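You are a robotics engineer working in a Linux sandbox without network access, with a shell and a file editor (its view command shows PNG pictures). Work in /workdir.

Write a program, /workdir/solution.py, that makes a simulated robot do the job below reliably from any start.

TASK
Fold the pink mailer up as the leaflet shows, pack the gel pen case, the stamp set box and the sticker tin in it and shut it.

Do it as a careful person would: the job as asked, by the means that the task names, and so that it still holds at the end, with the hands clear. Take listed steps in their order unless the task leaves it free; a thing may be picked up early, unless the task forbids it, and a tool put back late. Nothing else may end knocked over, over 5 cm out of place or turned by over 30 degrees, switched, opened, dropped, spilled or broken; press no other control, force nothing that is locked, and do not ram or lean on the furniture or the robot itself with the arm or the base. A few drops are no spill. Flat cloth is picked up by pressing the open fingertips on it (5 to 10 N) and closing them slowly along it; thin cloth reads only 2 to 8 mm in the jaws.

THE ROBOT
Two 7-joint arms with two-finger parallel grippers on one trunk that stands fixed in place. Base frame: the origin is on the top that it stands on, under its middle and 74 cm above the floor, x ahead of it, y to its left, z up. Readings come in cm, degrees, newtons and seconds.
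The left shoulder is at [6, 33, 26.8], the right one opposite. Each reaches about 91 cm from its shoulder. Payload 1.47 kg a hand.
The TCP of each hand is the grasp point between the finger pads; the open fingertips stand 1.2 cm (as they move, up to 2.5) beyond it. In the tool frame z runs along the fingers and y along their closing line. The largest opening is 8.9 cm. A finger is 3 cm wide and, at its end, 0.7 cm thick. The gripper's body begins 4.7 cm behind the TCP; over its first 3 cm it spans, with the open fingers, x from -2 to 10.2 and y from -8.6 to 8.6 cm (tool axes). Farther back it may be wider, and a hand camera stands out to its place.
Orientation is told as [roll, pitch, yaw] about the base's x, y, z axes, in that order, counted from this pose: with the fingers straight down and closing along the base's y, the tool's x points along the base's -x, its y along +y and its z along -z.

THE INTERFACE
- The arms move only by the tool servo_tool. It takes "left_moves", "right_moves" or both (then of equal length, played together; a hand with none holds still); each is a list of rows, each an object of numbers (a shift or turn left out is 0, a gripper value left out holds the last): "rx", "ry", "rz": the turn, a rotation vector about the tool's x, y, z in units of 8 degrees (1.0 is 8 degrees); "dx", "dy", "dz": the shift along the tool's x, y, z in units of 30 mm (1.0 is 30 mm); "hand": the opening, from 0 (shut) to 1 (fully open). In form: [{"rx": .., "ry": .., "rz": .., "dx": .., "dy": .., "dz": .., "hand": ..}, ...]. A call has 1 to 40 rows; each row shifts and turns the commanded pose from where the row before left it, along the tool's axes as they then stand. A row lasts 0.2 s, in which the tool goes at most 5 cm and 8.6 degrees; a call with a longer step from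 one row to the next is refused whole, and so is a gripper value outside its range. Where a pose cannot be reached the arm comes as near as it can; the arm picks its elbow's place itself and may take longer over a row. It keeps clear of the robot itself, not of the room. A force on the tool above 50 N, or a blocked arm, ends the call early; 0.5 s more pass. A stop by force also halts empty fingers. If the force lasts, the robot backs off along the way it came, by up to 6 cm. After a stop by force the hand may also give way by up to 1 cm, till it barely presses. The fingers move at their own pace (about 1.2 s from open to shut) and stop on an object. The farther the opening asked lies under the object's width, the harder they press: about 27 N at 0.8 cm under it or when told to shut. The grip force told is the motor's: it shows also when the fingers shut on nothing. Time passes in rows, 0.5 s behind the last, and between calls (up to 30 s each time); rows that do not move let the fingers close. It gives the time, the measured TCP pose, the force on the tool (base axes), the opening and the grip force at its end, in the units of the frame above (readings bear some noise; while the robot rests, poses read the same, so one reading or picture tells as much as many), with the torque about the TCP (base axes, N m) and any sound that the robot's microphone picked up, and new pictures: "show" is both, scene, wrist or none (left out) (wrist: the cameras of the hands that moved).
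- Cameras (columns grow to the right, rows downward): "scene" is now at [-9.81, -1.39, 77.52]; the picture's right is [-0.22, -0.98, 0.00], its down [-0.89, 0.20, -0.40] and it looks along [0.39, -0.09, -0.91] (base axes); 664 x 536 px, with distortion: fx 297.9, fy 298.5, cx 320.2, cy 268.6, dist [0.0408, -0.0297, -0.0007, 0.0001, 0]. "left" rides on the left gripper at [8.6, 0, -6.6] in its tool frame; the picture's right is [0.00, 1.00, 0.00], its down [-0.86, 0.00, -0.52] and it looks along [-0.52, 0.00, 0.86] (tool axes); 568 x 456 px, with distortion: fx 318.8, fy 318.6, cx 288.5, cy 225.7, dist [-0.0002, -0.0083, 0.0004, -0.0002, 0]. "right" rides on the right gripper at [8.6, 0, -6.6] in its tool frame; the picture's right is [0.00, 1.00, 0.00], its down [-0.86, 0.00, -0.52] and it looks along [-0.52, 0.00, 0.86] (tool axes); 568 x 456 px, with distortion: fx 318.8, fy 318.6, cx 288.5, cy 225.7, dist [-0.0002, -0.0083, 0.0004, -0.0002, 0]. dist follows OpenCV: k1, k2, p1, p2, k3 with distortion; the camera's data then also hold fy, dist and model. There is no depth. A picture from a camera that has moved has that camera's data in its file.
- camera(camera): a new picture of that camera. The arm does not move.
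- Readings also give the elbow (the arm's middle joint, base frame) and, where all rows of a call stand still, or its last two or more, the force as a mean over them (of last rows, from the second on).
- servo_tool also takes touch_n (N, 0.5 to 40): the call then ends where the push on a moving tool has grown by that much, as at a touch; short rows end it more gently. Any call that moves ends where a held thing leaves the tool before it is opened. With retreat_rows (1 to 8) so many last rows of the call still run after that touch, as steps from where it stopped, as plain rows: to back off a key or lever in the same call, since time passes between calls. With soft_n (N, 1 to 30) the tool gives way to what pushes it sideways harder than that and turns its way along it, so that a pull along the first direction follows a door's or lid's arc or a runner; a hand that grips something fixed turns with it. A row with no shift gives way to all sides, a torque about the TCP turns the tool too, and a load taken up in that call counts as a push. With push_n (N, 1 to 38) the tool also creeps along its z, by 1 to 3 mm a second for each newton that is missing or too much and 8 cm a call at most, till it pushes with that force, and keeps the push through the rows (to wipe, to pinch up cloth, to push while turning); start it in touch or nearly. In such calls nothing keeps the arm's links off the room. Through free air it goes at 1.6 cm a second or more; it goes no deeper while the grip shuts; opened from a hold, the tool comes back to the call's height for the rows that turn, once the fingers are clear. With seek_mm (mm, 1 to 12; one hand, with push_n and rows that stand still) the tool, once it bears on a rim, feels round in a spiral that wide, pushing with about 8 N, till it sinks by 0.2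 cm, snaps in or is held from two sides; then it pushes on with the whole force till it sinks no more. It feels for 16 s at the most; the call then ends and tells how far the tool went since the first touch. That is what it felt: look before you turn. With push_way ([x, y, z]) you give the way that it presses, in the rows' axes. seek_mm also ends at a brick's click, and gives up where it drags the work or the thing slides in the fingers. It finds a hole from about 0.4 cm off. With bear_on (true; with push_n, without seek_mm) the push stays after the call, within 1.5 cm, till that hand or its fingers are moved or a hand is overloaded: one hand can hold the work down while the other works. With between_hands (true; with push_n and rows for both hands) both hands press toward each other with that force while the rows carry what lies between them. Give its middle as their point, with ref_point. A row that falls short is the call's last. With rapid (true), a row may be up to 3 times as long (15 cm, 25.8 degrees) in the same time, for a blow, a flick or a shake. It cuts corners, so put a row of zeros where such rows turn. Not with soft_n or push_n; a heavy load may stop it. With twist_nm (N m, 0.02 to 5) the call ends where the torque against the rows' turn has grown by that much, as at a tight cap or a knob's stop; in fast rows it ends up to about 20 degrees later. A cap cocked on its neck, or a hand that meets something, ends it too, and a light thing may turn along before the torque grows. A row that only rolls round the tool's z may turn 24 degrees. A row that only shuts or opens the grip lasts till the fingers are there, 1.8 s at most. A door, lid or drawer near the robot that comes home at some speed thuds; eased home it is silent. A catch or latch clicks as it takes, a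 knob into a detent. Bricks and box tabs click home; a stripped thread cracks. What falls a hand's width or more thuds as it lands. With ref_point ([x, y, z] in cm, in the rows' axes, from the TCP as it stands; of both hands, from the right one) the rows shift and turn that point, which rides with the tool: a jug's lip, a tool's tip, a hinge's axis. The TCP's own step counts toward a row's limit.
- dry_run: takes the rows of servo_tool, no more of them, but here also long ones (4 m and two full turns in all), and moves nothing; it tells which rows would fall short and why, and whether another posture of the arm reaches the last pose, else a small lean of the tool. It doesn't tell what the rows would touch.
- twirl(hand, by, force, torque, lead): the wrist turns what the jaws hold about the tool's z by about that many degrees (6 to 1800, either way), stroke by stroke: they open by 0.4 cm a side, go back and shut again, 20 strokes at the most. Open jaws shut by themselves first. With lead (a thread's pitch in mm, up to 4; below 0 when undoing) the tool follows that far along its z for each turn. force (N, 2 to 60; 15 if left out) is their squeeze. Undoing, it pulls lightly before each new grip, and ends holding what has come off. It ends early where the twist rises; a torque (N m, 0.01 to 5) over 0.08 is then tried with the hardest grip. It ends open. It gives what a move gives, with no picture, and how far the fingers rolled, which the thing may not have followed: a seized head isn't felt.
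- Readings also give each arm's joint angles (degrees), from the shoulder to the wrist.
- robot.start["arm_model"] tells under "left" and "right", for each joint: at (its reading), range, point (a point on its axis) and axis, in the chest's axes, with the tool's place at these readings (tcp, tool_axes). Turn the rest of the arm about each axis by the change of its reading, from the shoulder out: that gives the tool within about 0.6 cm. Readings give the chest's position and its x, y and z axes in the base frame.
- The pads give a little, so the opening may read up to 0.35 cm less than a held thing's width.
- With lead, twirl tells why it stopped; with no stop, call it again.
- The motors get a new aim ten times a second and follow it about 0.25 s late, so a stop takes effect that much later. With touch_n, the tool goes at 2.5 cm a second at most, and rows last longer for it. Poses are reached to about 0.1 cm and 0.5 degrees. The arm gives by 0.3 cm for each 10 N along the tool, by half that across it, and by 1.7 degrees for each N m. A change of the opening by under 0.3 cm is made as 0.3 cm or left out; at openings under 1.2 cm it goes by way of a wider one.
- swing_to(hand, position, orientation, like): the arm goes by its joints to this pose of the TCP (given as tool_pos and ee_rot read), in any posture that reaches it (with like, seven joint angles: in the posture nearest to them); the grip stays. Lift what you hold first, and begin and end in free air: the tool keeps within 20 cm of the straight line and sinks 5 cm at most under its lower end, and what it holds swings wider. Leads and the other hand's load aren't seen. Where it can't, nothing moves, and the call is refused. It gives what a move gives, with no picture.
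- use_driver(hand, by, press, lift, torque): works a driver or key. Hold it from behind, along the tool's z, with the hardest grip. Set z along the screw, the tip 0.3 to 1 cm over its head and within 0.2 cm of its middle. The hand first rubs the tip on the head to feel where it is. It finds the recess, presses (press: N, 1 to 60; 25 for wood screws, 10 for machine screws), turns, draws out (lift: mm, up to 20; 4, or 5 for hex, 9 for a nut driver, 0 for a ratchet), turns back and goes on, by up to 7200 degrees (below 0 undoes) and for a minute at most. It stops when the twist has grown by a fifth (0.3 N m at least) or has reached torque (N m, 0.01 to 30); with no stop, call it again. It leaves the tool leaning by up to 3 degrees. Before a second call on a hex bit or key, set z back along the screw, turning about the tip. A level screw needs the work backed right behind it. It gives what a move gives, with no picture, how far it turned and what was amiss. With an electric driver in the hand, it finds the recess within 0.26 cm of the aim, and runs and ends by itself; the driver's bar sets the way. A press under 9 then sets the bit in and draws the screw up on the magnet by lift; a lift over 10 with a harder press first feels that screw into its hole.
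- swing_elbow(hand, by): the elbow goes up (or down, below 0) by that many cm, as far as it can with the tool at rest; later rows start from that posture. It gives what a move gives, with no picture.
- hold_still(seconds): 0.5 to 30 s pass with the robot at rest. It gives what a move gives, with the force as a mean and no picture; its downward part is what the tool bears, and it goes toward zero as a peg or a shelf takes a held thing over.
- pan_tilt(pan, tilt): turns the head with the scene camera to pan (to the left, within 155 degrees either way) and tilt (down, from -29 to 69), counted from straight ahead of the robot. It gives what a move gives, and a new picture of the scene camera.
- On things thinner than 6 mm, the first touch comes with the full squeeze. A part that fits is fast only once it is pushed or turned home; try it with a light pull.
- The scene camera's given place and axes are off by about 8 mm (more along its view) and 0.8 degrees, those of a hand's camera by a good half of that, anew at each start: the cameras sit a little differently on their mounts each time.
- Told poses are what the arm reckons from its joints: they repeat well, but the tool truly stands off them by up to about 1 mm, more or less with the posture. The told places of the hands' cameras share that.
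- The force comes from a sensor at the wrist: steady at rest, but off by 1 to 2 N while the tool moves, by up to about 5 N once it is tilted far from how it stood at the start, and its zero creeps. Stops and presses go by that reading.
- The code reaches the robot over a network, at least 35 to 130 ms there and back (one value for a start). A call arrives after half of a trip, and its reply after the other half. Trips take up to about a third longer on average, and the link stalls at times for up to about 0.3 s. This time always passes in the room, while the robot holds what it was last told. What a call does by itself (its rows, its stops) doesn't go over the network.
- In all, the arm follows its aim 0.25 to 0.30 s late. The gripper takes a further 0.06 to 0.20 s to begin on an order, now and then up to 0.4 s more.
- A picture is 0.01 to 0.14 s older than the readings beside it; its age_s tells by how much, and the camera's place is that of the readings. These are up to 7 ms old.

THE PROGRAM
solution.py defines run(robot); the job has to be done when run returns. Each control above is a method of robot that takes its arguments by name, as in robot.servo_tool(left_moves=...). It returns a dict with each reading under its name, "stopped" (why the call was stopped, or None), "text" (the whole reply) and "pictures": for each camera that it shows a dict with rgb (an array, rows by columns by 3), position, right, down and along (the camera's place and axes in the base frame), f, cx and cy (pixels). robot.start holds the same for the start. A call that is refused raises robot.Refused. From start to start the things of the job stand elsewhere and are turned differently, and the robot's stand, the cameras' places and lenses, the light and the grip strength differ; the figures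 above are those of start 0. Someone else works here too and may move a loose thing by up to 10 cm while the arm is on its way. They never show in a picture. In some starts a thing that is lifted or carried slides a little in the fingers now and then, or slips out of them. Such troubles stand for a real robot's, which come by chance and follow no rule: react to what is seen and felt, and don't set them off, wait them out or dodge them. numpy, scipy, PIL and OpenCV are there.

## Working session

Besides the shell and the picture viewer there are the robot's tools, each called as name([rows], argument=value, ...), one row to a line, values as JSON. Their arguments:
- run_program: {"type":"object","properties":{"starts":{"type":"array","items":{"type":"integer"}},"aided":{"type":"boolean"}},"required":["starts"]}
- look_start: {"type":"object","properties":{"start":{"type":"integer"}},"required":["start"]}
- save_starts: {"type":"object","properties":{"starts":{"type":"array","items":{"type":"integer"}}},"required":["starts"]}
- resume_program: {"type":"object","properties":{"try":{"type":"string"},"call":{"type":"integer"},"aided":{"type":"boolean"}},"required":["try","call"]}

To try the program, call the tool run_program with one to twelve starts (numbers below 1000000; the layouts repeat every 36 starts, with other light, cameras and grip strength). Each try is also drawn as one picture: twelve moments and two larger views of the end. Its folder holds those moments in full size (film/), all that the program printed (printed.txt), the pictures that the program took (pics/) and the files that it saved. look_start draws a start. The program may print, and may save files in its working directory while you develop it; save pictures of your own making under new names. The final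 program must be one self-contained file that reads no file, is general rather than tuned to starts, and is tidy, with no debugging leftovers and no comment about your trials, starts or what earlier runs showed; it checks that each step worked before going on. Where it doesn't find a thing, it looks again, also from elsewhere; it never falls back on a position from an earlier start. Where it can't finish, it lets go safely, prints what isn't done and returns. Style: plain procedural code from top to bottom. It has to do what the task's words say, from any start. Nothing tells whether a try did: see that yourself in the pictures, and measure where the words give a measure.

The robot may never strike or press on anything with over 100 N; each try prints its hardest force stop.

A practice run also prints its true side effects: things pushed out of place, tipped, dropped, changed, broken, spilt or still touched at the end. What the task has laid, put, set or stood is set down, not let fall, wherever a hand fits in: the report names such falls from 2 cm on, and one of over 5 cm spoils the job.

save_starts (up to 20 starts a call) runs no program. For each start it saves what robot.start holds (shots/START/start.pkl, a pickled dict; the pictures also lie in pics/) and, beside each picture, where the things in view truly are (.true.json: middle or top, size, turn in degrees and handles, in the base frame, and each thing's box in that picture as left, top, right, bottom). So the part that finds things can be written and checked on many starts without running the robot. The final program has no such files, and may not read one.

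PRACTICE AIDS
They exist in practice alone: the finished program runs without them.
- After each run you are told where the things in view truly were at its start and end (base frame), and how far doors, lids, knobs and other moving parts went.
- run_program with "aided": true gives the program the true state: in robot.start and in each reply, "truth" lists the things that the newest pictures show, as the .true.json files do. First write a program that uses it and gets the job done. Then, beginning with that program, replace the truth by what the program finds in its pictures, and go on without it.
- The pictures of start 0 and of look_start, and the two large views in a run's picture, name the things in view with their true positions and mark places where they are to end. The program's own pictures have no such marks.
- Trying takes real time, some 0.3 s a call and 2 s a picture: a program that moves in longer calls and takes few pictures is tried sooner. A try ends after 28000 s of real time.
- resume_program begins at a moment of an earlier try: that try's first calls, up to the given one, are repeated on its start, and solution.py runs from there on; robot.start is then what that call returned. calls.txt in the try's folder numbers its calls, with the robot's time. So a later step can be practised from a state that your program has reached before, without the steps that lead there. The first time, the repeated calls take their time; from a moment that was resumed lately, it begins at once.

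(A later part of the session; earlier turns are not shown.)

```bash
cd /workdir; wc -l src/*.py; cat src/a_core.py src/b_arm.py
```

```text
  245 src/a_core.py
  182 src/b_arm.py
   49 src/c_blank.py
  253 src/d_sight.py
  143 src/e_ways.py
  211 src/f_plan.py
  828 src/g_steps.py
 1911 total
"""Folds the pink mailer, packs the gel pen case, the stamp set box and the sticker tin in it and shuts it."""
import re

import numpy as np
import cv2
from scipy import ndimage
from scipy.spatial.transform import Rotation

# Lengths are in cm, angles in degrees, forces in newtons. A pose is a 4 x 4 matrix.
HANDS = ('left', 'right')
SIDE = {'left': 1, 'right': -1}
OTHER = {'left': 'right', 'right': 'left'}
X, Y, Z = np.eye(3)
FULL = 8.88
TOOL_DOWN = np.diag([-1.0, 1.0, -1.0])
STATE = {}


class Trouble(Exception):
    """A step has failed."""


# ---------------------------------------------------------------- geometry

def sin(a):
    return np.sin(np.radians(a))


def cos(a):
    return np.cos(np.radians(a))


def unit(v):
    return np.asarray(v, float) / np.linalg.norm(v)


def turn(axis, angle):
    return Rotation.from_rotvec(np.radians(angle) * np.asarray(axis, float)).as_matrix()


def pose(position, axes=np.eye(3)):
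    T = np.eye(4)
    T[:3, :3] = axes
    T[:3, 3] = position
    return T


def shift(x=0.0, y=0.0, z=0.0):
    return pose([x, y, z])


def about(point, axis, angle):
    """The turn about an axis through a point."""
    R = turn(axis, angle)
    return pose(np.asarray(point, float) - R @ point, R)


def flat_pose(x, y, yaw, z=0.0):
    return pose([x, y, z], turn(Z, yaw))


def yaw_of(T):
    return np.degrees(np.arctan2(T[1, 0], T[0, 0]))


def apply(T, points):
    return np.asarray(points, float) @ T[:3, :3].T + T[:3, 3]


def carried(frames, points):
    """Points as they lie in each of many frames."""
    return np.einsum('nij,kj->nki', frames[:, :3, :3], np.asarray(points, float)) + frames[:, None, :3, 3]


def inverse(T):
    return pose(-T[:3, :3].T @ T[:3, 3], T[:3, :3].T)


def tool_axes(wrist_side, camera_side):
    """Tool axes with the wrist and the camera towards the given sides of the fingertips."""
    z = -unit(wrist_side)
    x = unit(camera_side - z * np.dot(camera_side, z))
    return np.column_stack([x, np.cross(z, x), z])


def tip_length(width):
    """How far the fingertips stand beyond the TCP at this opening."""
    return np.sqrt(5.5 ** 2 - (width / 2 - 0.9) ** 2) - 3.0


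def fingers_at(point, axes, width=0.0, spot=(0.0, 0.0)):
    """The waypoint (pose, opening) that puts a spot (tool x, y) of the fingertips' plane on a point."""
    return pose(np.asarray(point, float) - axes @ [spot[0], spot[1], tip_length(width)], axes), width


def placed(T, waypoints):
    return [(T @ P, width) for P, width in waypoints]


# ---------------------------------------------------------------- moving

def measured(hand):
    reply = STATE['reply']
    axes = Rotation.from_euler('xyz', reply[hand + '_ee_rot'], degrees=True).as_matrix() @ TOOL_DOWN
    return pose(reply[hand + '_tool_pos'], axes)


def force(hand):
    return np.array(STATE['reply'][hand + '_wrist_force'], float)


def opening(hand):
    return STATE['reply'][hand + '_gripper_width']


def joints(hand):
    return np.array(STATE['reply'][hand + '_joint angles'], float)


def aim(hand):
    """The waypoint that the hand was last told."""
    return STATE['aim'][hand]


def take_measured_aim(hand):
    STATE['aim'][hand] = measured(hand), STATE['aim'][hand][1]


def split_into_rows(ways, step, swivel):
    """Waypoints for every row, per hand, from the hands' aims along their ways."""
    last = {hand: aim(hand) for hand in ways}
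    rows = {hand: [] for hand in ways}
    for targets in zip(*ways.values()):
        legs = {}
        for hand, (T, width) in zip(ways, targets):
            start = last[hand][0]
            legs[hand] = T[:3, 3] - start[:3, 3], Rotation.from_matrix(start[:3, :3].T @ T[:3, :3]).as_rotvec(), width
        count = int(max(max(1, np.ceil(np.linalg.norm(d) / step - 1e-6), np.ceil(np.degrees(np.linalg.norm(r)) / swivel - 1e-6))
                        for d, r, _ in legs.values()))
        for hand, (d, r, width) in legs.items():
            start, start_width = last[hand]
            for k in np.arange(1, count + 1) / count:
                axes = start[:3, :3] @ Rotation.from_rotvec(k * r).as_matrix()
                rows[hand].append((pose(start[:3, 3] + k * d, axes), start_width + k * (width - start_width)))
            last[hand] = rows[hand][-1]
    return rows


def row_between(a, b):
    step = inverse(a[0]) @ b[0]
    values = np.r_[step[:3, 3] / 3.0, Rotation.from_matrix(step[:3, :3]).as_rotvec(degrees=True) / 8.0]
    row = dict(zip(('dx', 'dy', 'dz', 'rx', 'ry', 'rz'), map(float, values)))
    if abs(a[1] - b[1]) > 1e-6:
        row['hand'] = float(np.clip(b[1] / FULL, 0, 1))
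    return row


def take_reply(reply):
    STATE['reply'] = reply
    STATE['clicks'] += sum(line.count('click') for line in reply['text'].splitlines() if line.startswith('heard'))
    return reply


def move_hands(ways, step=3.0, swivel=8.0, carrying=False, resumes=3, **options):
    """Takes one or both hands along their waypoints. Tells whether they got to the end."""
    rows = split_into_rows(ways, step, swivel)
    count = len(next(iter(rows.values())))
    for first in range(0, count, 40):
        moves = {}
        for hand in rows:
            part = [aim(hand)] + rows[hand][first:first + 40]
            moves[hand + '_moves'] = [row_between(a, b) for a, b in zip(part, part[1:])]
            STATE['aim'][hand] = part[-1]
        reply = take_reply(STATE['robot'].servo_tool(**moves, **options))
        if reply['stopped']:
            note('stopped:', reply['stopped'])
            # A stop drops the aims of both hands. One for card that parts from the fingers does no harm.
            row = re.search(r'row (\d+)', reply['stopped'])
            at = min(first + (int(row.group(1)) if row else 40), count) - 1
            rest = {hand: rows.get(hand, [aim(hand)] * count)[at:] for hand in HANDS}
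            for hand in HANDS:
                STATE['aim'][hand] = measured(hand), rest[hand][0][1]
            if carrying or not resumes or 'left the tool' not in reply['stopped']:
                return False
            return move_hands(rest, step, swivel, resumes=resumes - 1, **options)
        short = [hand for hand in rows if pose_gap(measured(hand), aim(hand)[0]) > 2.5 + 0.1 * np.linalg.norm(force(hand))]
        for hand in short:
            note('short:', hand, round(pose_gap(measured(hand), aim(hand)[0]), 1), joints(hand), [l for l in reply['text'].splitlines() if not l.startswith(('left_', 'right_', 'chest', 'head', 'time', 'truth'))])
            take_measured_aim(hand)
        if short:
            return False
    return True


def pose_gap(A, B):
    """The distance between two poses, a degree counting as 0.2 cm."""
    step = inverse(A) @ B
    return np.linalg.norm(step[:3, 3]) + 0.2 * np.degrees(Rotation.from_matrix(step[:3, :3]).magnitude())


def move(hand, way, step=3.0, swivel=8.0, **options):
    return move_hands({hand: way}, step, swivel, **options)


def nudge(hand, offset, step=3.0, **options):
    T, width = aim(hand)
    return move(hand, [(pose(offset) @ T, width)], step, **options)


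def grip(hand, width):
    """Opens or shuts the fingers and gives the opening that they reach."""
    STATE['aim'][hand] = aim(hand)[0], width
    if take_reply(STATE['robot'].servo_tool(**{hand + '_moves': [{'hand': float(width / FULL)}, {'dx': 0.0}]}))['stopped']:
        note('grip stopped', STATE['reply']['stopped'])
        aims = {h: [aim(h)] * 4 for h in HANDS}
        for h in HANDS:
            take_measured_aim(h)
        move_hands(aims)
    return opening(hand)


def wait(seconds):
    take_reply(STATE['robot'].hold_still(seconds=float(seconds)))


def lag(hand):
    """How far a hand stands above the pose that it was told."""
    return measured(hand)[2, 3] - aim(hand)[0][2, 3]


def press_down(hand, push, give=0.0):
    """Lowers a hand that hovers just over something until it bears on it with this force, or as nearly as the arm's give allows.
    It may yield (cm for each newton) to what pushes it sideways."""
    zero = force(hand)
    nudge(hand, -0.7 * Z, 0.35)
    for _ in range(9):
        felt = force(hand) - zero
        down, aside = np.clip(min((push - felt[2]) / 30, 3.1 - lag(hand)), 0, 0.6), give * felt[:2]
        if down < push / 200 and np.linalg.norm(aside) < 0.12:
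            break
        if not nudge(hand, [*aside, -down], 0.3) and 'blocked' in (STATE['reply']['stopped'] or ''):
            return False
    return force(hand)[2] - zero[2] > 0.6 * push


# ---------------------------------------------------------------- the arms' reach

SHORTEST, UPRIGHT_SHORTEST, LONGEST = 14.5, 11.5, 62.0


def load_arms(start):
    chest = pose(start['chest position'], np.array(start['chest axes']).T)
    STATE['arms'] = {}
    for hand in HANDS:
        model = start['arm_model'][hand]
        axes = np.array([unit(a) for a in model['axis']]) @ chest[:3, :3].T
        cross = np.array([np.cross(np.eye(3), a) for a in axes])
        tool = chest @ pose(model['tcp'], Rotation.from_matrix(np.array(model['tool_axes']).T).as_matrix())
        STATE['arms'][hand] = dict(at=np.array(model['at']), range=np.array(model['range']), axes=axes, cross=cross,
                                   cross2=cross @ cross, points=apply(chest, model['point']), tool=tool)


def forward(hand, angles):
    """The tool's pose and the joints' points and axes at these joint angles."""
    arm = STATE['arms'][hand]
    change = np.radians(angles - arm['at'])[:, None, None]
    turns = np.eye(3) + np.sin(change) * arm['cross'] + (1 - np.cos(change)) * arm['cross2']
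    R, p, points, axes = np.eye(3), np.zeros(3), np.empty((7, 3)), np.empty((7, 3))
    for i in range(7):
        points[i], axes[i] = R @ arm['points'][i] + p, R @ arm['axes'][i]
        R = R @ turns[i]
        p = points[i] - R @ arm['points'][i]
    return pose(p, R) @ arm['tool'], points, axes


def solve_joints(hand, T, angles, rounds=40, settle=0):
    """Joint angles near the given ones that reach a pose, or None. The first `settle` rounds also ease the posture."""
    low, high = (STATE['arms'][hand]['range'] + [4, -4]).T
    for k in range(rounds):
        now, points, axes = forward(hand, angles)
        error = np.r_[T[:3, 3] - now[:3, 3], 25 * cv2.Rodrigues(T[:3, :3] @ now[:3, :3].T)[0].ravel()]
        size = np.linalg.norm(error)
        if size < 0.1 and k >= settle:
            return angles
        J = np.vstack([np.cross(axes, now[:3, 3] - points).T, 25 * axes.T])
        J_inv = J.T @ np.linalg.inv(J @ J.T + 2.0 * np.eye(6))
        change = J_inv @ error * min(1, 12 / (size + 1e-9))
        if k < settle:
            ease = -0.3 * ((2 * angles - low - high) / (high - low)) ** 5 - np.radians(angles) * [0, 0, 0.1, 0, 0.03, 0, 0]
            change += ease - J_inv @ (J @ ease)
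        angles = np.clip(angles + np.degrees(change), low, high)
    return None


def strain(hand, angles):
    low, high = STATE['arms'][hand]['range'].T
    return np.sum(((2 * angles - low - high) / (high - low)) ** 6) + np.radians(angles) ** 2 @ [0, 0, 0.3, 0, 0.05, 0, 0]


def posture_for(hand, T):
    """Easy joint angles for a pose, or None."""
    arm = STATE['arms'][hand]
    wrist = apply(T, [0, 0, -25]) - arm['points'][0]
    bearing = np.degrees(np.arctan2(wrist[1], wrist[0])) * np.sign(arm['axes'][0][2])
    found = []
    for twist, bend in ((0, 70), (70, 70), (-70, 70), (0, -20)):
        for roll in (-100, 100):
            found.append(solve_joints(hand, T, np.array([bearing, 10, 0, 90, twist, bend, roll], float), 60, 35))
    return min((angles for angles in found if angles is not None), key=lambda angles: strain(hand, angles), default=None)


def swing(hand, waypoint):
    """Goes by the joints to a waypoint in free air, in an easy posture."""
    T, width = waypoint
    angles = posture_for(hand, T)
    if angles is None:
        note('no posture', hand, T[:3, 3])
        return False
    orientation = Rotation.from_matrix(T[:3, :3] @ TOOL_DOWN).as_euler('xyz', degrees=True)
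    try:
        take_reply(STATE['robot'].swing_to(hand=hand, position=T[:3, 3].tolist(), orientation=orientation.tolist(), like=angles.tolist()))
    except STATE['robot'].Refused as why:
        note('swing refused', hand, why)
        return False
    if STATE['reply']['stopped'] or pose_gap(measured(hand), T) > 1.0:
        note('swing stopped', STATE['reply']['stopped'])
        take_measured_aim(hand)
        return False
    STATE['aim'][hand] = T, aim(hand)[1]
    return True


def untwist(hand):
    """Where a free arm has wound itself into a strained posture, swings it into an easy one, high over the table."""
    here, now = aim(hand), strain(hand, joints(hand))
    if now < 0.2:
        return
    above = eased(hand, (shift(z=max(40 - here[0][2, 3], 0)) @ here[0], here[1]))
    angles = posture_for(hand, above[0])
    if angles is not None and strain(hand, angles) < 0.8 * now - 0.1:
        note('untwist', hand, joints(hand).round(), angles.round())
        move(hand, [above], 4.5)
        swing(hand, above)
        move(hand, [here], 4.5)


def shoulder(hand):
    return STATE['arms'][hand]['points'][0]


def stretch(hand, T):
    """How far the middle of the wrist is from the shoulder, for one pose of the tool or for many."""
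    z = T[..., :3, 2]
    line = T[..., :3, 3] - 26.9 * z - shoulder(hand)
    along = np.sum(line * z, axis=-1)
    return np.hypot(along, np.linalg.norm(line - along[..., None] * z, axis=-1) - 7.6)


def wrist_roll(hand, T):
    """How far the camera's side is turned from the way that the arm points."""
    out = T[..., :2, 3] - 26.9 * T[..., :2, 2] - shoulder(hand)[:2]
    return (np.degrees(np.arctan2(T[..., 1, 0], T[..., 0, 0]) - np.arctan2(out[..., 1], out[..., 0])) + 180) % 360 - 180


def eased(hand, waypoint):
    """The waypoint, with the wrist leaning towards the shoulder as far as the arm's length asks."""
    T, width = waypoint
    tips = apply(T, [0, 0, tip_length(width)])
    for _ in range(90):
        if stretch(hand, T) <= LONGEST:
            break
        T = about(tips, unit(np.cross(shoulder(hand) - tips, T[:3, 2])), 0.5) @ T
    return T, width


def polar(hand, T, roll):
    """A pose as seen from the shoulder: bearing, distance, height, the camera's roll (near the given one) and the lean."""
    x, y, z = T[:3, 3] - shoulder(hand) * [1, 1, 0]
    bearing = np.degrees(np.arctan2(y, x))
    axis = np.cross(-Z, T[:3, 2])
    lean = axis / np.sinc(np.arccos(np.clip(-T[2, 2], -1, 1)) / np.pi)
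    heading = yaw_of(Rotation.from_rotvec(-lean).as_matrix() @ T[:3, :3])
    return np.array([bearing, np.hypot(x, y), z, roll + (heading - bearing - roll + 180) % 360 - 180, *lean[:2]])


def round_shoulder(hand, start, end, height=0.0):
    """A way between two waypoints that goes round the shoulder, no lower than a height."""
    roll = wrist_roll(hand, start[0])
    if abs(roll) > 120 and pose_gap(start[0], measured(hand)) < 3:
        roll = SIDE[hand] * joints(hand)[6]
    ends = np.array([polar(hand, start[0], roll), polar(hand, end[0], wrist_roll(hand, end[0]))])
    ends[:, 2] = np.maximum(ends[:, 2], height)
    count = 2 + int(np.max(np.abs(ends[1] - ends[0])[:4] / [12, 12, 12, 30]))
    way = []
    for bearing, distance, z, roll, *lean in np.linspace(*ends, count):
        axes = Rotation.from_rotvec([*lean, 0]).as_matrix() @ turn(Z, bearing + roll + 180) @ TOOL_DOWN
        way.append(eased(hand, (pose(shoulder(hand) * [1, 1, 0] + [distance * cos(bearing), distance * sin(bearing), z], axes), end[1])))
    return way + [end] if pose_gap(way[-1][0], end[0]) > 0.1 else way


def travel(hand, waypoint, height=0.0, step=4.5, carrying=False):
    """Takes a hand through free air to a waypoint, no lower than a height on the way."""
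    way = round_shoulder(hand, aim(hand), waypoint, height)
    if move(hand, way, step, 8.4, carrying=carrying):
        return True
    above = max(way[-2:], key=lambda w: w[0][2, 3]) if height else waypoint
    return not STATE['reply']['stopped'] and swing(hand, above) and move(hand, [waypoint], step, carrying=carrying)


def hand_balls(width):
    """Balls (middle in the tool's frame, radius) that cover a hand and its wrist."""
    tip = tip_length(width)
    fingers = [(x, s * (width / 2 + y), tip - z, r) for s in (1, -1)
               for x, y, z, r in ((0.8, 0.3, 0.7, 1.0), (-0.8, 0.3, 0.7, 1.0), (0, 0.6, 2.2, 1.7), (0, 1.0, 4.2, 1.8), (0, 2.6, 6.3, 2.0))]
    return np.array(fingers + [(0, 0, -6.5, 2.8), (0, 4.5, -7.5, 2.4), (0, -4.5, -7.5, 2.4), (8.8, 0, -6.8, 3.0), (6, 0, -10, 3.0),
                               (-3.5, 0, -10.6, 3.0), (0, 0, -11.5, 5.0), (0, 0, -17, 4.8), (0, 0, -22, 4.8), (0, 0, -27, 5.2)])


def robot_balls(hand):
    """Balls in the base frame that cover an arm as it stands."""
    balls = hand_balls(opening(hand))
    _, points, _ = forward(hand, joints(hand))
    chain = [points[0] * [1, 1, 0], points[0], points[3], points[5], points[6]]
    links = [np.r_[p, 6.5] for a, b in zip(chain, chain[1:]) for p in np.linspace(a, b, 8)]
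    return np.vstack([np.c_[apply(measured(hand), balls[:, :3]), balls[:, 3]], links])
```

```bash
cd /workdir; sed -n 1,420p src/g_steps.py
```

```text
# ---------------------------------------------------------------- finding things

def in_place(hand, way):
    return placed(STATE['box'], sided(hand, way))


def follow(hand, way, step=3.0, swivel=8.0):
    way = in_place(hand, way)
    if not move(hand, way, step, swivel) and pose_gap(measured(hand), way[-1][0]) > 1.5:
        raise Trouble(f'the {hand} hand could not go its way')


def lay_down(hand, G):
    """Lowers the mailer onto the table, which it meets early if it has slid in the fingers."""
    move(hand, in_place(hand, [(G, 0.0)]), 0.5, 3.0, touch_n=14)


def go_to(hand, way, height=0.0):
    """Brings a hand through free air to a waypoint by the mailer."""
    if not travel(hand, eased(hand, in_place(hand, way)[0]), height):
        raise Trouble(f'the {hand} hand could not get to its place')


def raised(waypoint, height):
    return shift(z=height) @ waypoint[0], waypoint[1]


def survey():
    """Looks over the table from above until the blank and the things to pack are found."""
    move_hands({hand: [(aim(hand)[0], 0.0)] for hand in HANDS})
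    pictures, fits = [], {name: (0.0, None) for name in ITEMS}
    for x, y, z, lean, enough in ((38, 36, 45, 15, 2.0), (46, 36, 45, 38, 0.42), (36, 20, 32, 15, 0.42), (30, 58, 45, 15, 0.38), (52, 20, 45, 30, 0.3)):
        for hand in HANDS:
            waypoint = sided(hand, [fingers_at([x, y, z], tool_axes(Z * cos(lean) - X * sin(lean), X))])[0]
            if len(pictures) < 2 and swing(hand, waypoint) or travel(hand, waypoint):
                pictures.append(take_picture(hand))
                for name in ITEMS:
                    fits[name] = max(fits[name], find_item(pictures[-1], name, MAP_CORNER, MAP_SIZE, 0.4), key=lambda fit: fit[0])
        note('survey', [round(float(fit), 2) for fit, _ in fits.values()])
        B = find_blank(pictures) if all(fit > enough for fit, _ in fits.values()) else None
        if B is not None:
            STATE['items'] = {name: I for name, (_, I) in fits.items()}
            STATE['box'] = fit_mailer(pictures, B, {})[0]
            map_room(pictures[:4], STATE['box'])
            return
    raise Trouble('the blank or one of the things to pack is not to be seen')


def look(hand, loose=(), picture=None):
    """Updates the mailer's pose and its loose creases from a hand's camera. Tells whether it was seen well."""
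    picture = picture or take_picture(hand)
    B, folds, rough = STATE['box'], STATE['folds'], not STATE['mount'][hand].any()
    fits = [fit_mailer([picture], B, folds, loose, rough)]
    if fits[0][3] < 0.75:
        guesses = [(B, dict(folds, **{name: folds.get(name, 0) + change})) for name in loose[:1] for change in (-45, -30, -15, 15, 30)]
        fits += [fit_mailer([picture], *guess, loose, rough) for guess in guesses + [(search_mailer(picture, B, folds), folds)]]
    B, folds, _, share = max(fits, key=lambda fit: fit[3] + 0.1 * (fit is fits[0]))
    STATE['share'] = share  # dev
    seen = share > (0.5 if pose_gap(B, STATE['box']) < 3 else 0.6)
    if seen:
        STATE['box'], STATE['folds'] = B, folds
    return seen


def look_flat(hand, picture=None):
    """Looks at the blank, whose front wall may have kept a bend."""
    return look(hand, tuple(STATE['folds']), picture)


def sticks_out(picture, angles):
    """Whether a picture shows pink where the mailer would reach with some creases at these angles, but should not.
    Parts of the picture with other things behind them do not count."""
    wanted, other = (silhouette(picture, STATE['box'], dict(STATE['folds'], **changes)) for changes in ({}, angles))
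    for z in (0, 2, 4):
        for pixel in project(picture, plane(MAP_CORNER, MAP_SIZE, 1.0, z)[STATE['room']['tall'] < 1]):
            cv2.circle(wanted, tuple(int(c) for c in pixel), 5, 1, -1)
    region = (other > 0) & (cv2.dilate(wanted, np.ones((11, 11))) == 0) & (picture['free'] > 0)
    note('  sticks out', region.sum(), np.sum(picture['pink'][region] > 0.2))
    return np.sum(picture['pink'][region] > 0.2) > 0.35 * max(region.sum(), 200)


def within_reach(hand, views):
    """Those views of the mailer that an arm can reach, in the base frame."""
    views = [eased(hand, view) for view in in_place(hand, views)]
    return [view for view in views if leeway(hand, np.eye(4)[None], [view])[0] > -1]


def check(hand, loose=()):
    """Looks at the mailer from the side, and from above if that shows too little."""
    for view in within_reach(hand, LOOKOUTS):
        if travel(hand, view):
            untwist(hand)
            if look(hand, loose):
                return
    raise Trouble('the mailer is not to be seen as it should be')


def calibrate(lead):
    """Views the flat blank from two sides with each camera, to learn where it lies and how the cameras sit."""
    for _ in range(3):
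        pictures, poses = [], []
        for hand in (lead, OTHER[lead]):
            for view in within_reach(hand, LOOKOUTS)[:1]:
                travel(hand, view)
        for hand in (lead, OTHER[lead]):
            for view in within_reach(hand, OVERLOOKS)[:1] + within_reach(hand, LOOKOUTS)[:1]:
                if travel(hand, view):
                    untwist(hand)
                    picture = take_picture(hand)
                    if look_flat(hand, picture):
                        pictures.append(picture)
                        poses.append(STATE['box'])
        if len(poses) > 1 and max(pose_gap(B, poses[-1]) for B in poses) < 2.5:
            B, _, mounts, share = fit_mailer(pictures, STATE['box'], STATE['folds'], calibrate=True)
            note('calibrated', len(pictures), round(share, 2), {h: m.round(1) for h, m in mounts.items()})
            if share > 0.7:
                STATE['box'], STATE['mount'] = B, mounts
                return
    raise Trouble('the blank is not to be seen well enough')


# ---------------------------------------------------------------- folding the tray

def set_folds(**angles):
    STATE['folds'].update({name.replace('_', ' '): angle for name, angle in angles.items()})


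def feel_down(hand, push, depth, step):
    """Lowers a hand step by step, by a depth at most, until it bears on something with this force."""
    zero = force(hand)[2]
    for _ in range(int(depth / step)):
        nudge(hand, -step * Z)
        if force(hand)[2] - zero > push:
            return


def drag(limit):
    """Where the flat blank lies so near or so far that the arms' unease is over a limit, drags it by its floor for as long
    as that helps. Gives the hand that is to lead."""
    last = np.inf
    for _ in range(6):
        before = STATE['box']
        cost, lead = min((starting_unease(hand, before[None])[0], hand) for hand in HANDS)
        hand, spot = max(((hand, spot) for hand in HANDS for spot in ON_FLOOR), key=lambda choice: dragging_leeway(*choice))
        path = plan_drag(hand, spot)[:7] if limit < cost < last else []
        note('lead', lead, round(cost), [np.round([*B[:2, 3], yaw_of(B)]) for B in [STATE['box']] + path[-1:]], STATE.get('planned'))
        if len(path) < 2:
            break
        park(OTHER[hand])
        go_to(hand, [raised(spot, 20)])
        if look_flat(hand) and pose_gap(before, STATE['box']) < 3:
            follow(hand, [raised(spot, 0.6)])
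            press_down(hand, 11)
            G = inverse(before) @ aim(hand)[0]
            move(hand, [(B @ G, spot[1]) for B in path], 1.5)
            nudge(hand, 20 * Z)
            STATE['box'], limit, last = path[len(path) * 2 // 3], 3, cost
        if not look_flat(hand):
            check(hand, tuple(STATE['folds']))
    return lead


def lift_front(hand, y):
    """Raises the front wall by friction on its edge, gets a finger under it and pinches it. Tells whether it is held."""
    follow(hand, [pad(13.0, y, 1.0, 3), pad(12.9, y, 0.25, 3)])
    feel_down(hand, 2.5, 0.5, 0.12)
    for inward, down in ((1.0, 0.25), (0.35, 0.1)):
        nudge(hand, STATE['box'][:3, :3] @ [-inward, 0, -down], 0.2)
    arc = [pad(HALF_DEPTH + WALL * cos(a) - 0.9, y, (WALL - 0.5) * sin(a) - 0.25, 3) for a in (4, 10, 20, 30, 42)]
    for way, step in ((arc, 0.5), ([pad(13.5, y, 4, 3)] + lifting_way(y)[:-2], 3.0), (lifting_way(y)[-2:], 0.5)):
        if not move(hand, in_place(hand, way), step):
            return False
    return 0.15 < grip(hand, 0) < 0.6


def raise_front(lead, attempt):
    """One hand pins the floor while the other raises the front wall. Later attempts pin it in other ways."""
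    helper, before = OTHER[lead], STATE['box']
    costs = lifting_unease(lead, before[None])[:, 0]
    good = [k for k in np.argsort(costs) if costs[k] < costs.min() + 10]
    spot, y = lifting_choices()[good[attempt // 2 % len(good)]]
    note('  pin', good[attempt // 2 % len(good)], len(good), costs.min().round(), y)
    go_to(lead, [pad(13.4, y + 4, 13, 3)])
    go_to(helper, [raised(spot, 8)])
    if look_flat(lead) and pose_gap(before, STATE['box']) < 2:
        pinned = move(helper, in_place(helper, [raised(spot, 0.4)]), 2.0) and press_down(helper, 33, 0.035)
        held = pinned and look_flat(lead) and lift_front(lead, y)
        nudge(helper, 11 * Z)
        if held:
            set_folds(front=LIFTED)
            STATE['pinch'] = min(y + 5, 4)
            return True
        grip(lead, FULL)
        nudge(lead, 9 * Z)
        set_folds(front=15)
    go_to(helper, LOOKOUT)
    check(lead, tuple(STATE['folds']))
    return False


def holding(hand, least=0.15):
    if opening(hand) < least:
        raise Trouble(f'the mailer has slipped from the {hand} hand')


def slide(lead, lying):
    """Slides the mailer by its front wall to a good place for the next stage; the other hand goes along above it.
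    A side wall that is to pass over the items' board is tilted up meanwhile."""
    helper = OTHER[lead]
    path = plan_slide(lead, lying)
    note('plan', lying[-1], len(path), [np.round([*B[:2, 3], yaw_of(B)]) for B in path[-1:]], STATE['planned'])
    if path:
        go_to(helper, LOOKOUT)
        G, points = inverse(STATE['box']) @ aim(lead)[0], lying_points(lying)
        over = points[room('low', carried(np.array(path), points)).min(0) < 0.5]
        side = np.sign(over[:, 1].sum()) * (lying == WALLED)
        tilt = shift(z=0.4 * abs(side)) @ about([0, -side * HALF_WIDTH, 0], X, 3.5 * side)
        note('  tilt', side)
        poses = [B @ tilt for B in [STATE['box']] + path] + path[-1:] if side else path
        move_hands({lead: [(B @ G, 0.0) for B in poses], helper: [eased(helper, placed(B, sided(helper, LOOKOUT))[0]) for B in poses]}, 2.2, 6.0)
        STATE['box'] = measured(lead) @ inverse(G)
        STATE['box'] = flat_pose(*STATE['box'][:2, 3], yaw_of(STATE['box']))
        holding(lead)
    return bool(path)


def own_grip(hand):
    """The pose that a hand holds in the mailer's frame, as the left hand's."""
    return sided(hand, [(inverse(STATE['box']) @ aim(hand)[0], 0.0)])[0][0]


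def pin_back(hand):
    """Pins the back wall in the first way that the arm can reach. Gives that waypoint."""
    for k in np.argsort(tipping_unease(OTHER[hand], STATE['box'][None])[:, 0]):
        spot = tipping_choices()[k]
        way = in_place(hand, [raised(spot, height) for height in (12, 3, 0.4)])
        note('  pin back', k)
        if travel(hand, eased(hand, way[0])) and move(hand, way[1:]) and press_down(hand, 15):
            return spot
        nudge(hand, max(14 - measured(hand)[2, 3], 0) * Z)
        go_to(hand, LOOKOUT)
    raise Trouble('the back wall could not be pinned')


def tip_floor(lead):
    """Tips the floor over the pinned back wall, so far that the crease keeps most of a right angle, and lays it down again."""
    helper, G, zero = OTHER[lead], own_grip(lead), force(lead)[2]
    spot = pin_back(helper)
    follow(lead, [(tipped(a) @ G, 0.0) for a in np.linspace(0, 105, 12)[1:]])
    # Once the helper has gone, only the pressure on the floor keeps the back wall from sliding.
    sunk = 0.0
    while sunk < 0.7 and force(lead)[2] - zero < 11:
        sunk += 0.12
        nudge(lead, -0.12 * Z)
    follow(helper, [(shift(-0.5, 0.5, 1.7) @ spot[0], 0.0), (shift(-4, 15, 20) @ spot[0], 0.0)])
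    go_to(helper, pokes([(4, 21, 24)], 25))
    for angles in ((110, 115), (120, 125), (130, 134, 138)):
        note('  tip', angles[0], round(sunk, 2), force(lead).round())
        if not move(lead, in_place(lead, [(shift(z=-sunk * (138 - a) / 33) @ tipped(a) @ G, 0.0) for a in angles])) or force(lead)[2] - zero > 30:
            break
    else:
        wait(10)
    follow(lead, [(tipped(a) @ G, 0.0) for a in np.linspace(angles[0], 8, 13)[1:]])
    lay_down(lead, G)


def raise_back(lead):
    helper = OTHER[lead]
    follow(lead, [(about([HALF_DEPTH, 0, CARD / 2], Y, STATE['folds']['front'] - 90) @ own_grip(lead), 0.0)], 1.0, 4.0)
    set_folds(front=90)
    check(helper)
    for _ in range(3):
        tip_floor(lead)
        set_folds(back=66)
        holding(lead)
        check(helper, ('back',))
        if STATE['folds']['back'] > 57:
            return
    raise Trouble('the back wall does not stay up')


def fold_ears(hand):
    """Folds the two ears on one side in, far enough to spring back to a right angle."""
    if hand + ' back ear' in STATE['folds']:
        return
    back = STATE['folds']['back']
    for way in (TO_FRONT_EAR + ear_way(1, 90, 3), TO_BACK_EAR + ear_way(-1, min(back + 3, 90), np.interp(back, [68, 86], [1.5, 1.8]))):
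        follow(hand, way)
        holding(OTHER[hand])
        wait(3)
    follow(hand, FROM_BACK_EAR)
    set_folds(**{hand + ' front ear': 92, hand + ' back ear': 92})


def check_back(hand):
    check(hand, ('back', 'lid') if 'lid' in STATE['folds'] else ('back',))


def right_walls(hand, angle):
    """Presses two pinched ears down, so that their walls come up by an angle."""
    nudge(hand, lag(hand) * Z)
    zero = force(hand)[2]
    feel_down(hand, 4, 1.6, 0.2)
    goal = measured(hand)[2, 3] - 0.085 * angle
    for _ in range(24):
        over, push = measured(hand)[2, 3] - goal, force(hand)[2] - zero
        if over < 0.1 or push > 26:
            break
        # The ears slide at about 11 N but stick at first; what the arm has given beyond that comes as a jump.
        nudge(hand, -np.clip(over - 0.15 - max(push - 11, 0) / 14, 0.04, 0.3) * Z)
    note('  pressed', round(angle), round(force(hand)[2] - zero), round(measured(hand)[2, 3] - goal, 2), round(measured(hand)[2, 3] - 2.4, 2))
    nudge(hand, (lag(hand) - 0.05) * Z, 0.3)
    set_folds(back=88, front=88)


def take_ears(hand):
    """Pinches the two folded ears and takes the mailer over from the other hand. The front wall is first made to lean
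    like the back wall; pressing the ears down then rights both."""
    other, angle = OTHER[hand], np.clip(STATE['folds']['back'], 77.5, 79.5)
    hinge = STATE['box'] @ about([HALF_DEPTH, 0, CARD / 2], Y, 90 - angle) @ inverse(STATE['box'])
    move(other, placed(hinge, [aim(other)]), 1.0, 4.0)
    # On their way the fingertips lay the floor flat, should it have tilted in the other hand.
    follow(hand, [straddle(0, 9, z, 4.0) for z in (10, 1.6, 0.45, 0.45, 2.1)])
    follow(hand, [straddle(0, 9.1, 2.1, 1.0)], 0.5)
    grip(hand, 0)
    holding(hand)
    grip(other, 3)
    nudge(other, 8 * Z)
    right_walls(hand, 89 - angle)


def keep_upright(hand):
    """Rights the walls, which have given way a little, by the ears that this hand holds."""
    for _ in range(3):
        right_walls(hand, 4)
        check_back(OTHER[hand])
        if STATE['folds']['back'] > 85.5:
            return
    raise Trouble('the walls do not come upright')


def roll_side(hand):
    """Raises a side wall, rolls it over the ears and presses its tabs into the floor, while the other hand holds the far side."""
    other = OTHER[hand]
    G = own_grip(other)
    follow(hand, UNDER_SIDE[:1])
    follow(other, [(shift(z=1.5) @ about([0, HALF_WIDTH, 0], -X, 8) @ G, 0.0)], 1.0, 3.0)
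    follow(hand, UNDER_SIDE[1:], 2.0)
    lay_down(other, G)
    follow(hand, SIDE_UP[:1], 2.0)
    set_folds(**{hand + ' outer': 25})
    picture = take_picture(hand)
    share = fit_mailer([picture], STATE['box'], STATE['folds'], (hand + ' outer',))[3]
    note('  side share', round(share, 2))
    if share < 0.4 or any([sticks_out(picture, angles) for angles in ({hand + ' outer': 0}, {'front': 52})]) or opening(other) < 0.15:
        follow(hand, UNDER_SIDE[::-1], 2.0)
        set_folds(**{hand + ' outer': 0})
        raise Trouble(f'the mailer has slipped from the {other} hand')
    follow(hand, SIDE_UP[1:], 2.0)
    clicks = STATE['clicks']
    for push, way in ((24, SIDE_OVER), (36, SIDE_AGAIN), (36, SIDE_AGAIN)):
        follow(hand, way, 1.0)
        jammed = grip(hand, 0) > 1.3
        note('side', hand, 'width', opening(hand), 'clicks', STATE['clicks'] - clicks)
        nudge(hand, -0.3 * Z)
        grip(hand, 3)
        follow(hand, [straddle(0.5, 9.25, 9, 3)])
        if jammed:
            continue
        follow(hand, [straddle(0.5, 9.2, 8.7, 0)])
        grip(hand, 0)
        follow(hand, [straddle(0.5, 9.2, 7.6, 0)])
        press_down(hand, push)
        nudge(hand, (lag(hand) + 2) * Z)
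        note('  clicks', STATE['clicks'] - clicks)
        if STATE['clicks'] >= clicks + 2:
            break
        # Ears that ride high keep the wall's top from closing; the other hand presses its side down too.
        feel_down(other, 6, 0.6, 0.2)
    if STATE['clicks'] == clicks:
        raise Trouble(f'the tabs of the {hand} side have not clicked home')
    set_folds(**{f'{hand} {name}': 90 for name in ('outer', 'top', 'inner', 'front ear', 'back ear')})


def pinch_side(hand):
    """Pinches a finished side wall."""
    follow(hand, [straddle(0.5, 9.25, 9.5, 3.5)])
    grip(hand, 3.5)
    follow(hand, [straddle(0.5, 9.25, 2.3, 3.5)])
    follow(hand, [straddle(0.5, 9.25, 2.3, 1.3)], 0.5)
    grip(hand, 0)
    holding(hand, 0.6)


def bend_lid_back(hand):
    """Leaves the lid leaning back, to make room for a hand in the tray."""
    check_back(hand)
    follow(hand, bending_way())
    wait(3)
    follow(hand, bending_way()[3:4] + pokes([(0, 5, 14.5), (2, 16, 15)]))
    set_folds(lid=-20)


def take_front(hand, y, angle=90):
    """Pinches the front wall, which stands at an angle, and brings it upright."""
    go_to(hand, [front_pinch(y, 10.5, 2.4, angle)])
    grip(hand, 2.4)
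    follow(hand, [front_pinch(y, 3, 2.4, angle)])
    follow(hand, [front_pinch(y, angle=angle)])
    grip(hand, 0)
    holding(hand)
    follow(hand, [front_pinch(y, angle=a) for a in (*np.arange(angle, 90, 8), 90)], 1.0, 4.0)
    STATE['pinch'] = y
    set_folds(front=90)


def let_go(hand):
    grip(hand, 2.4)
    nudge(hand, 8 * Z)
```

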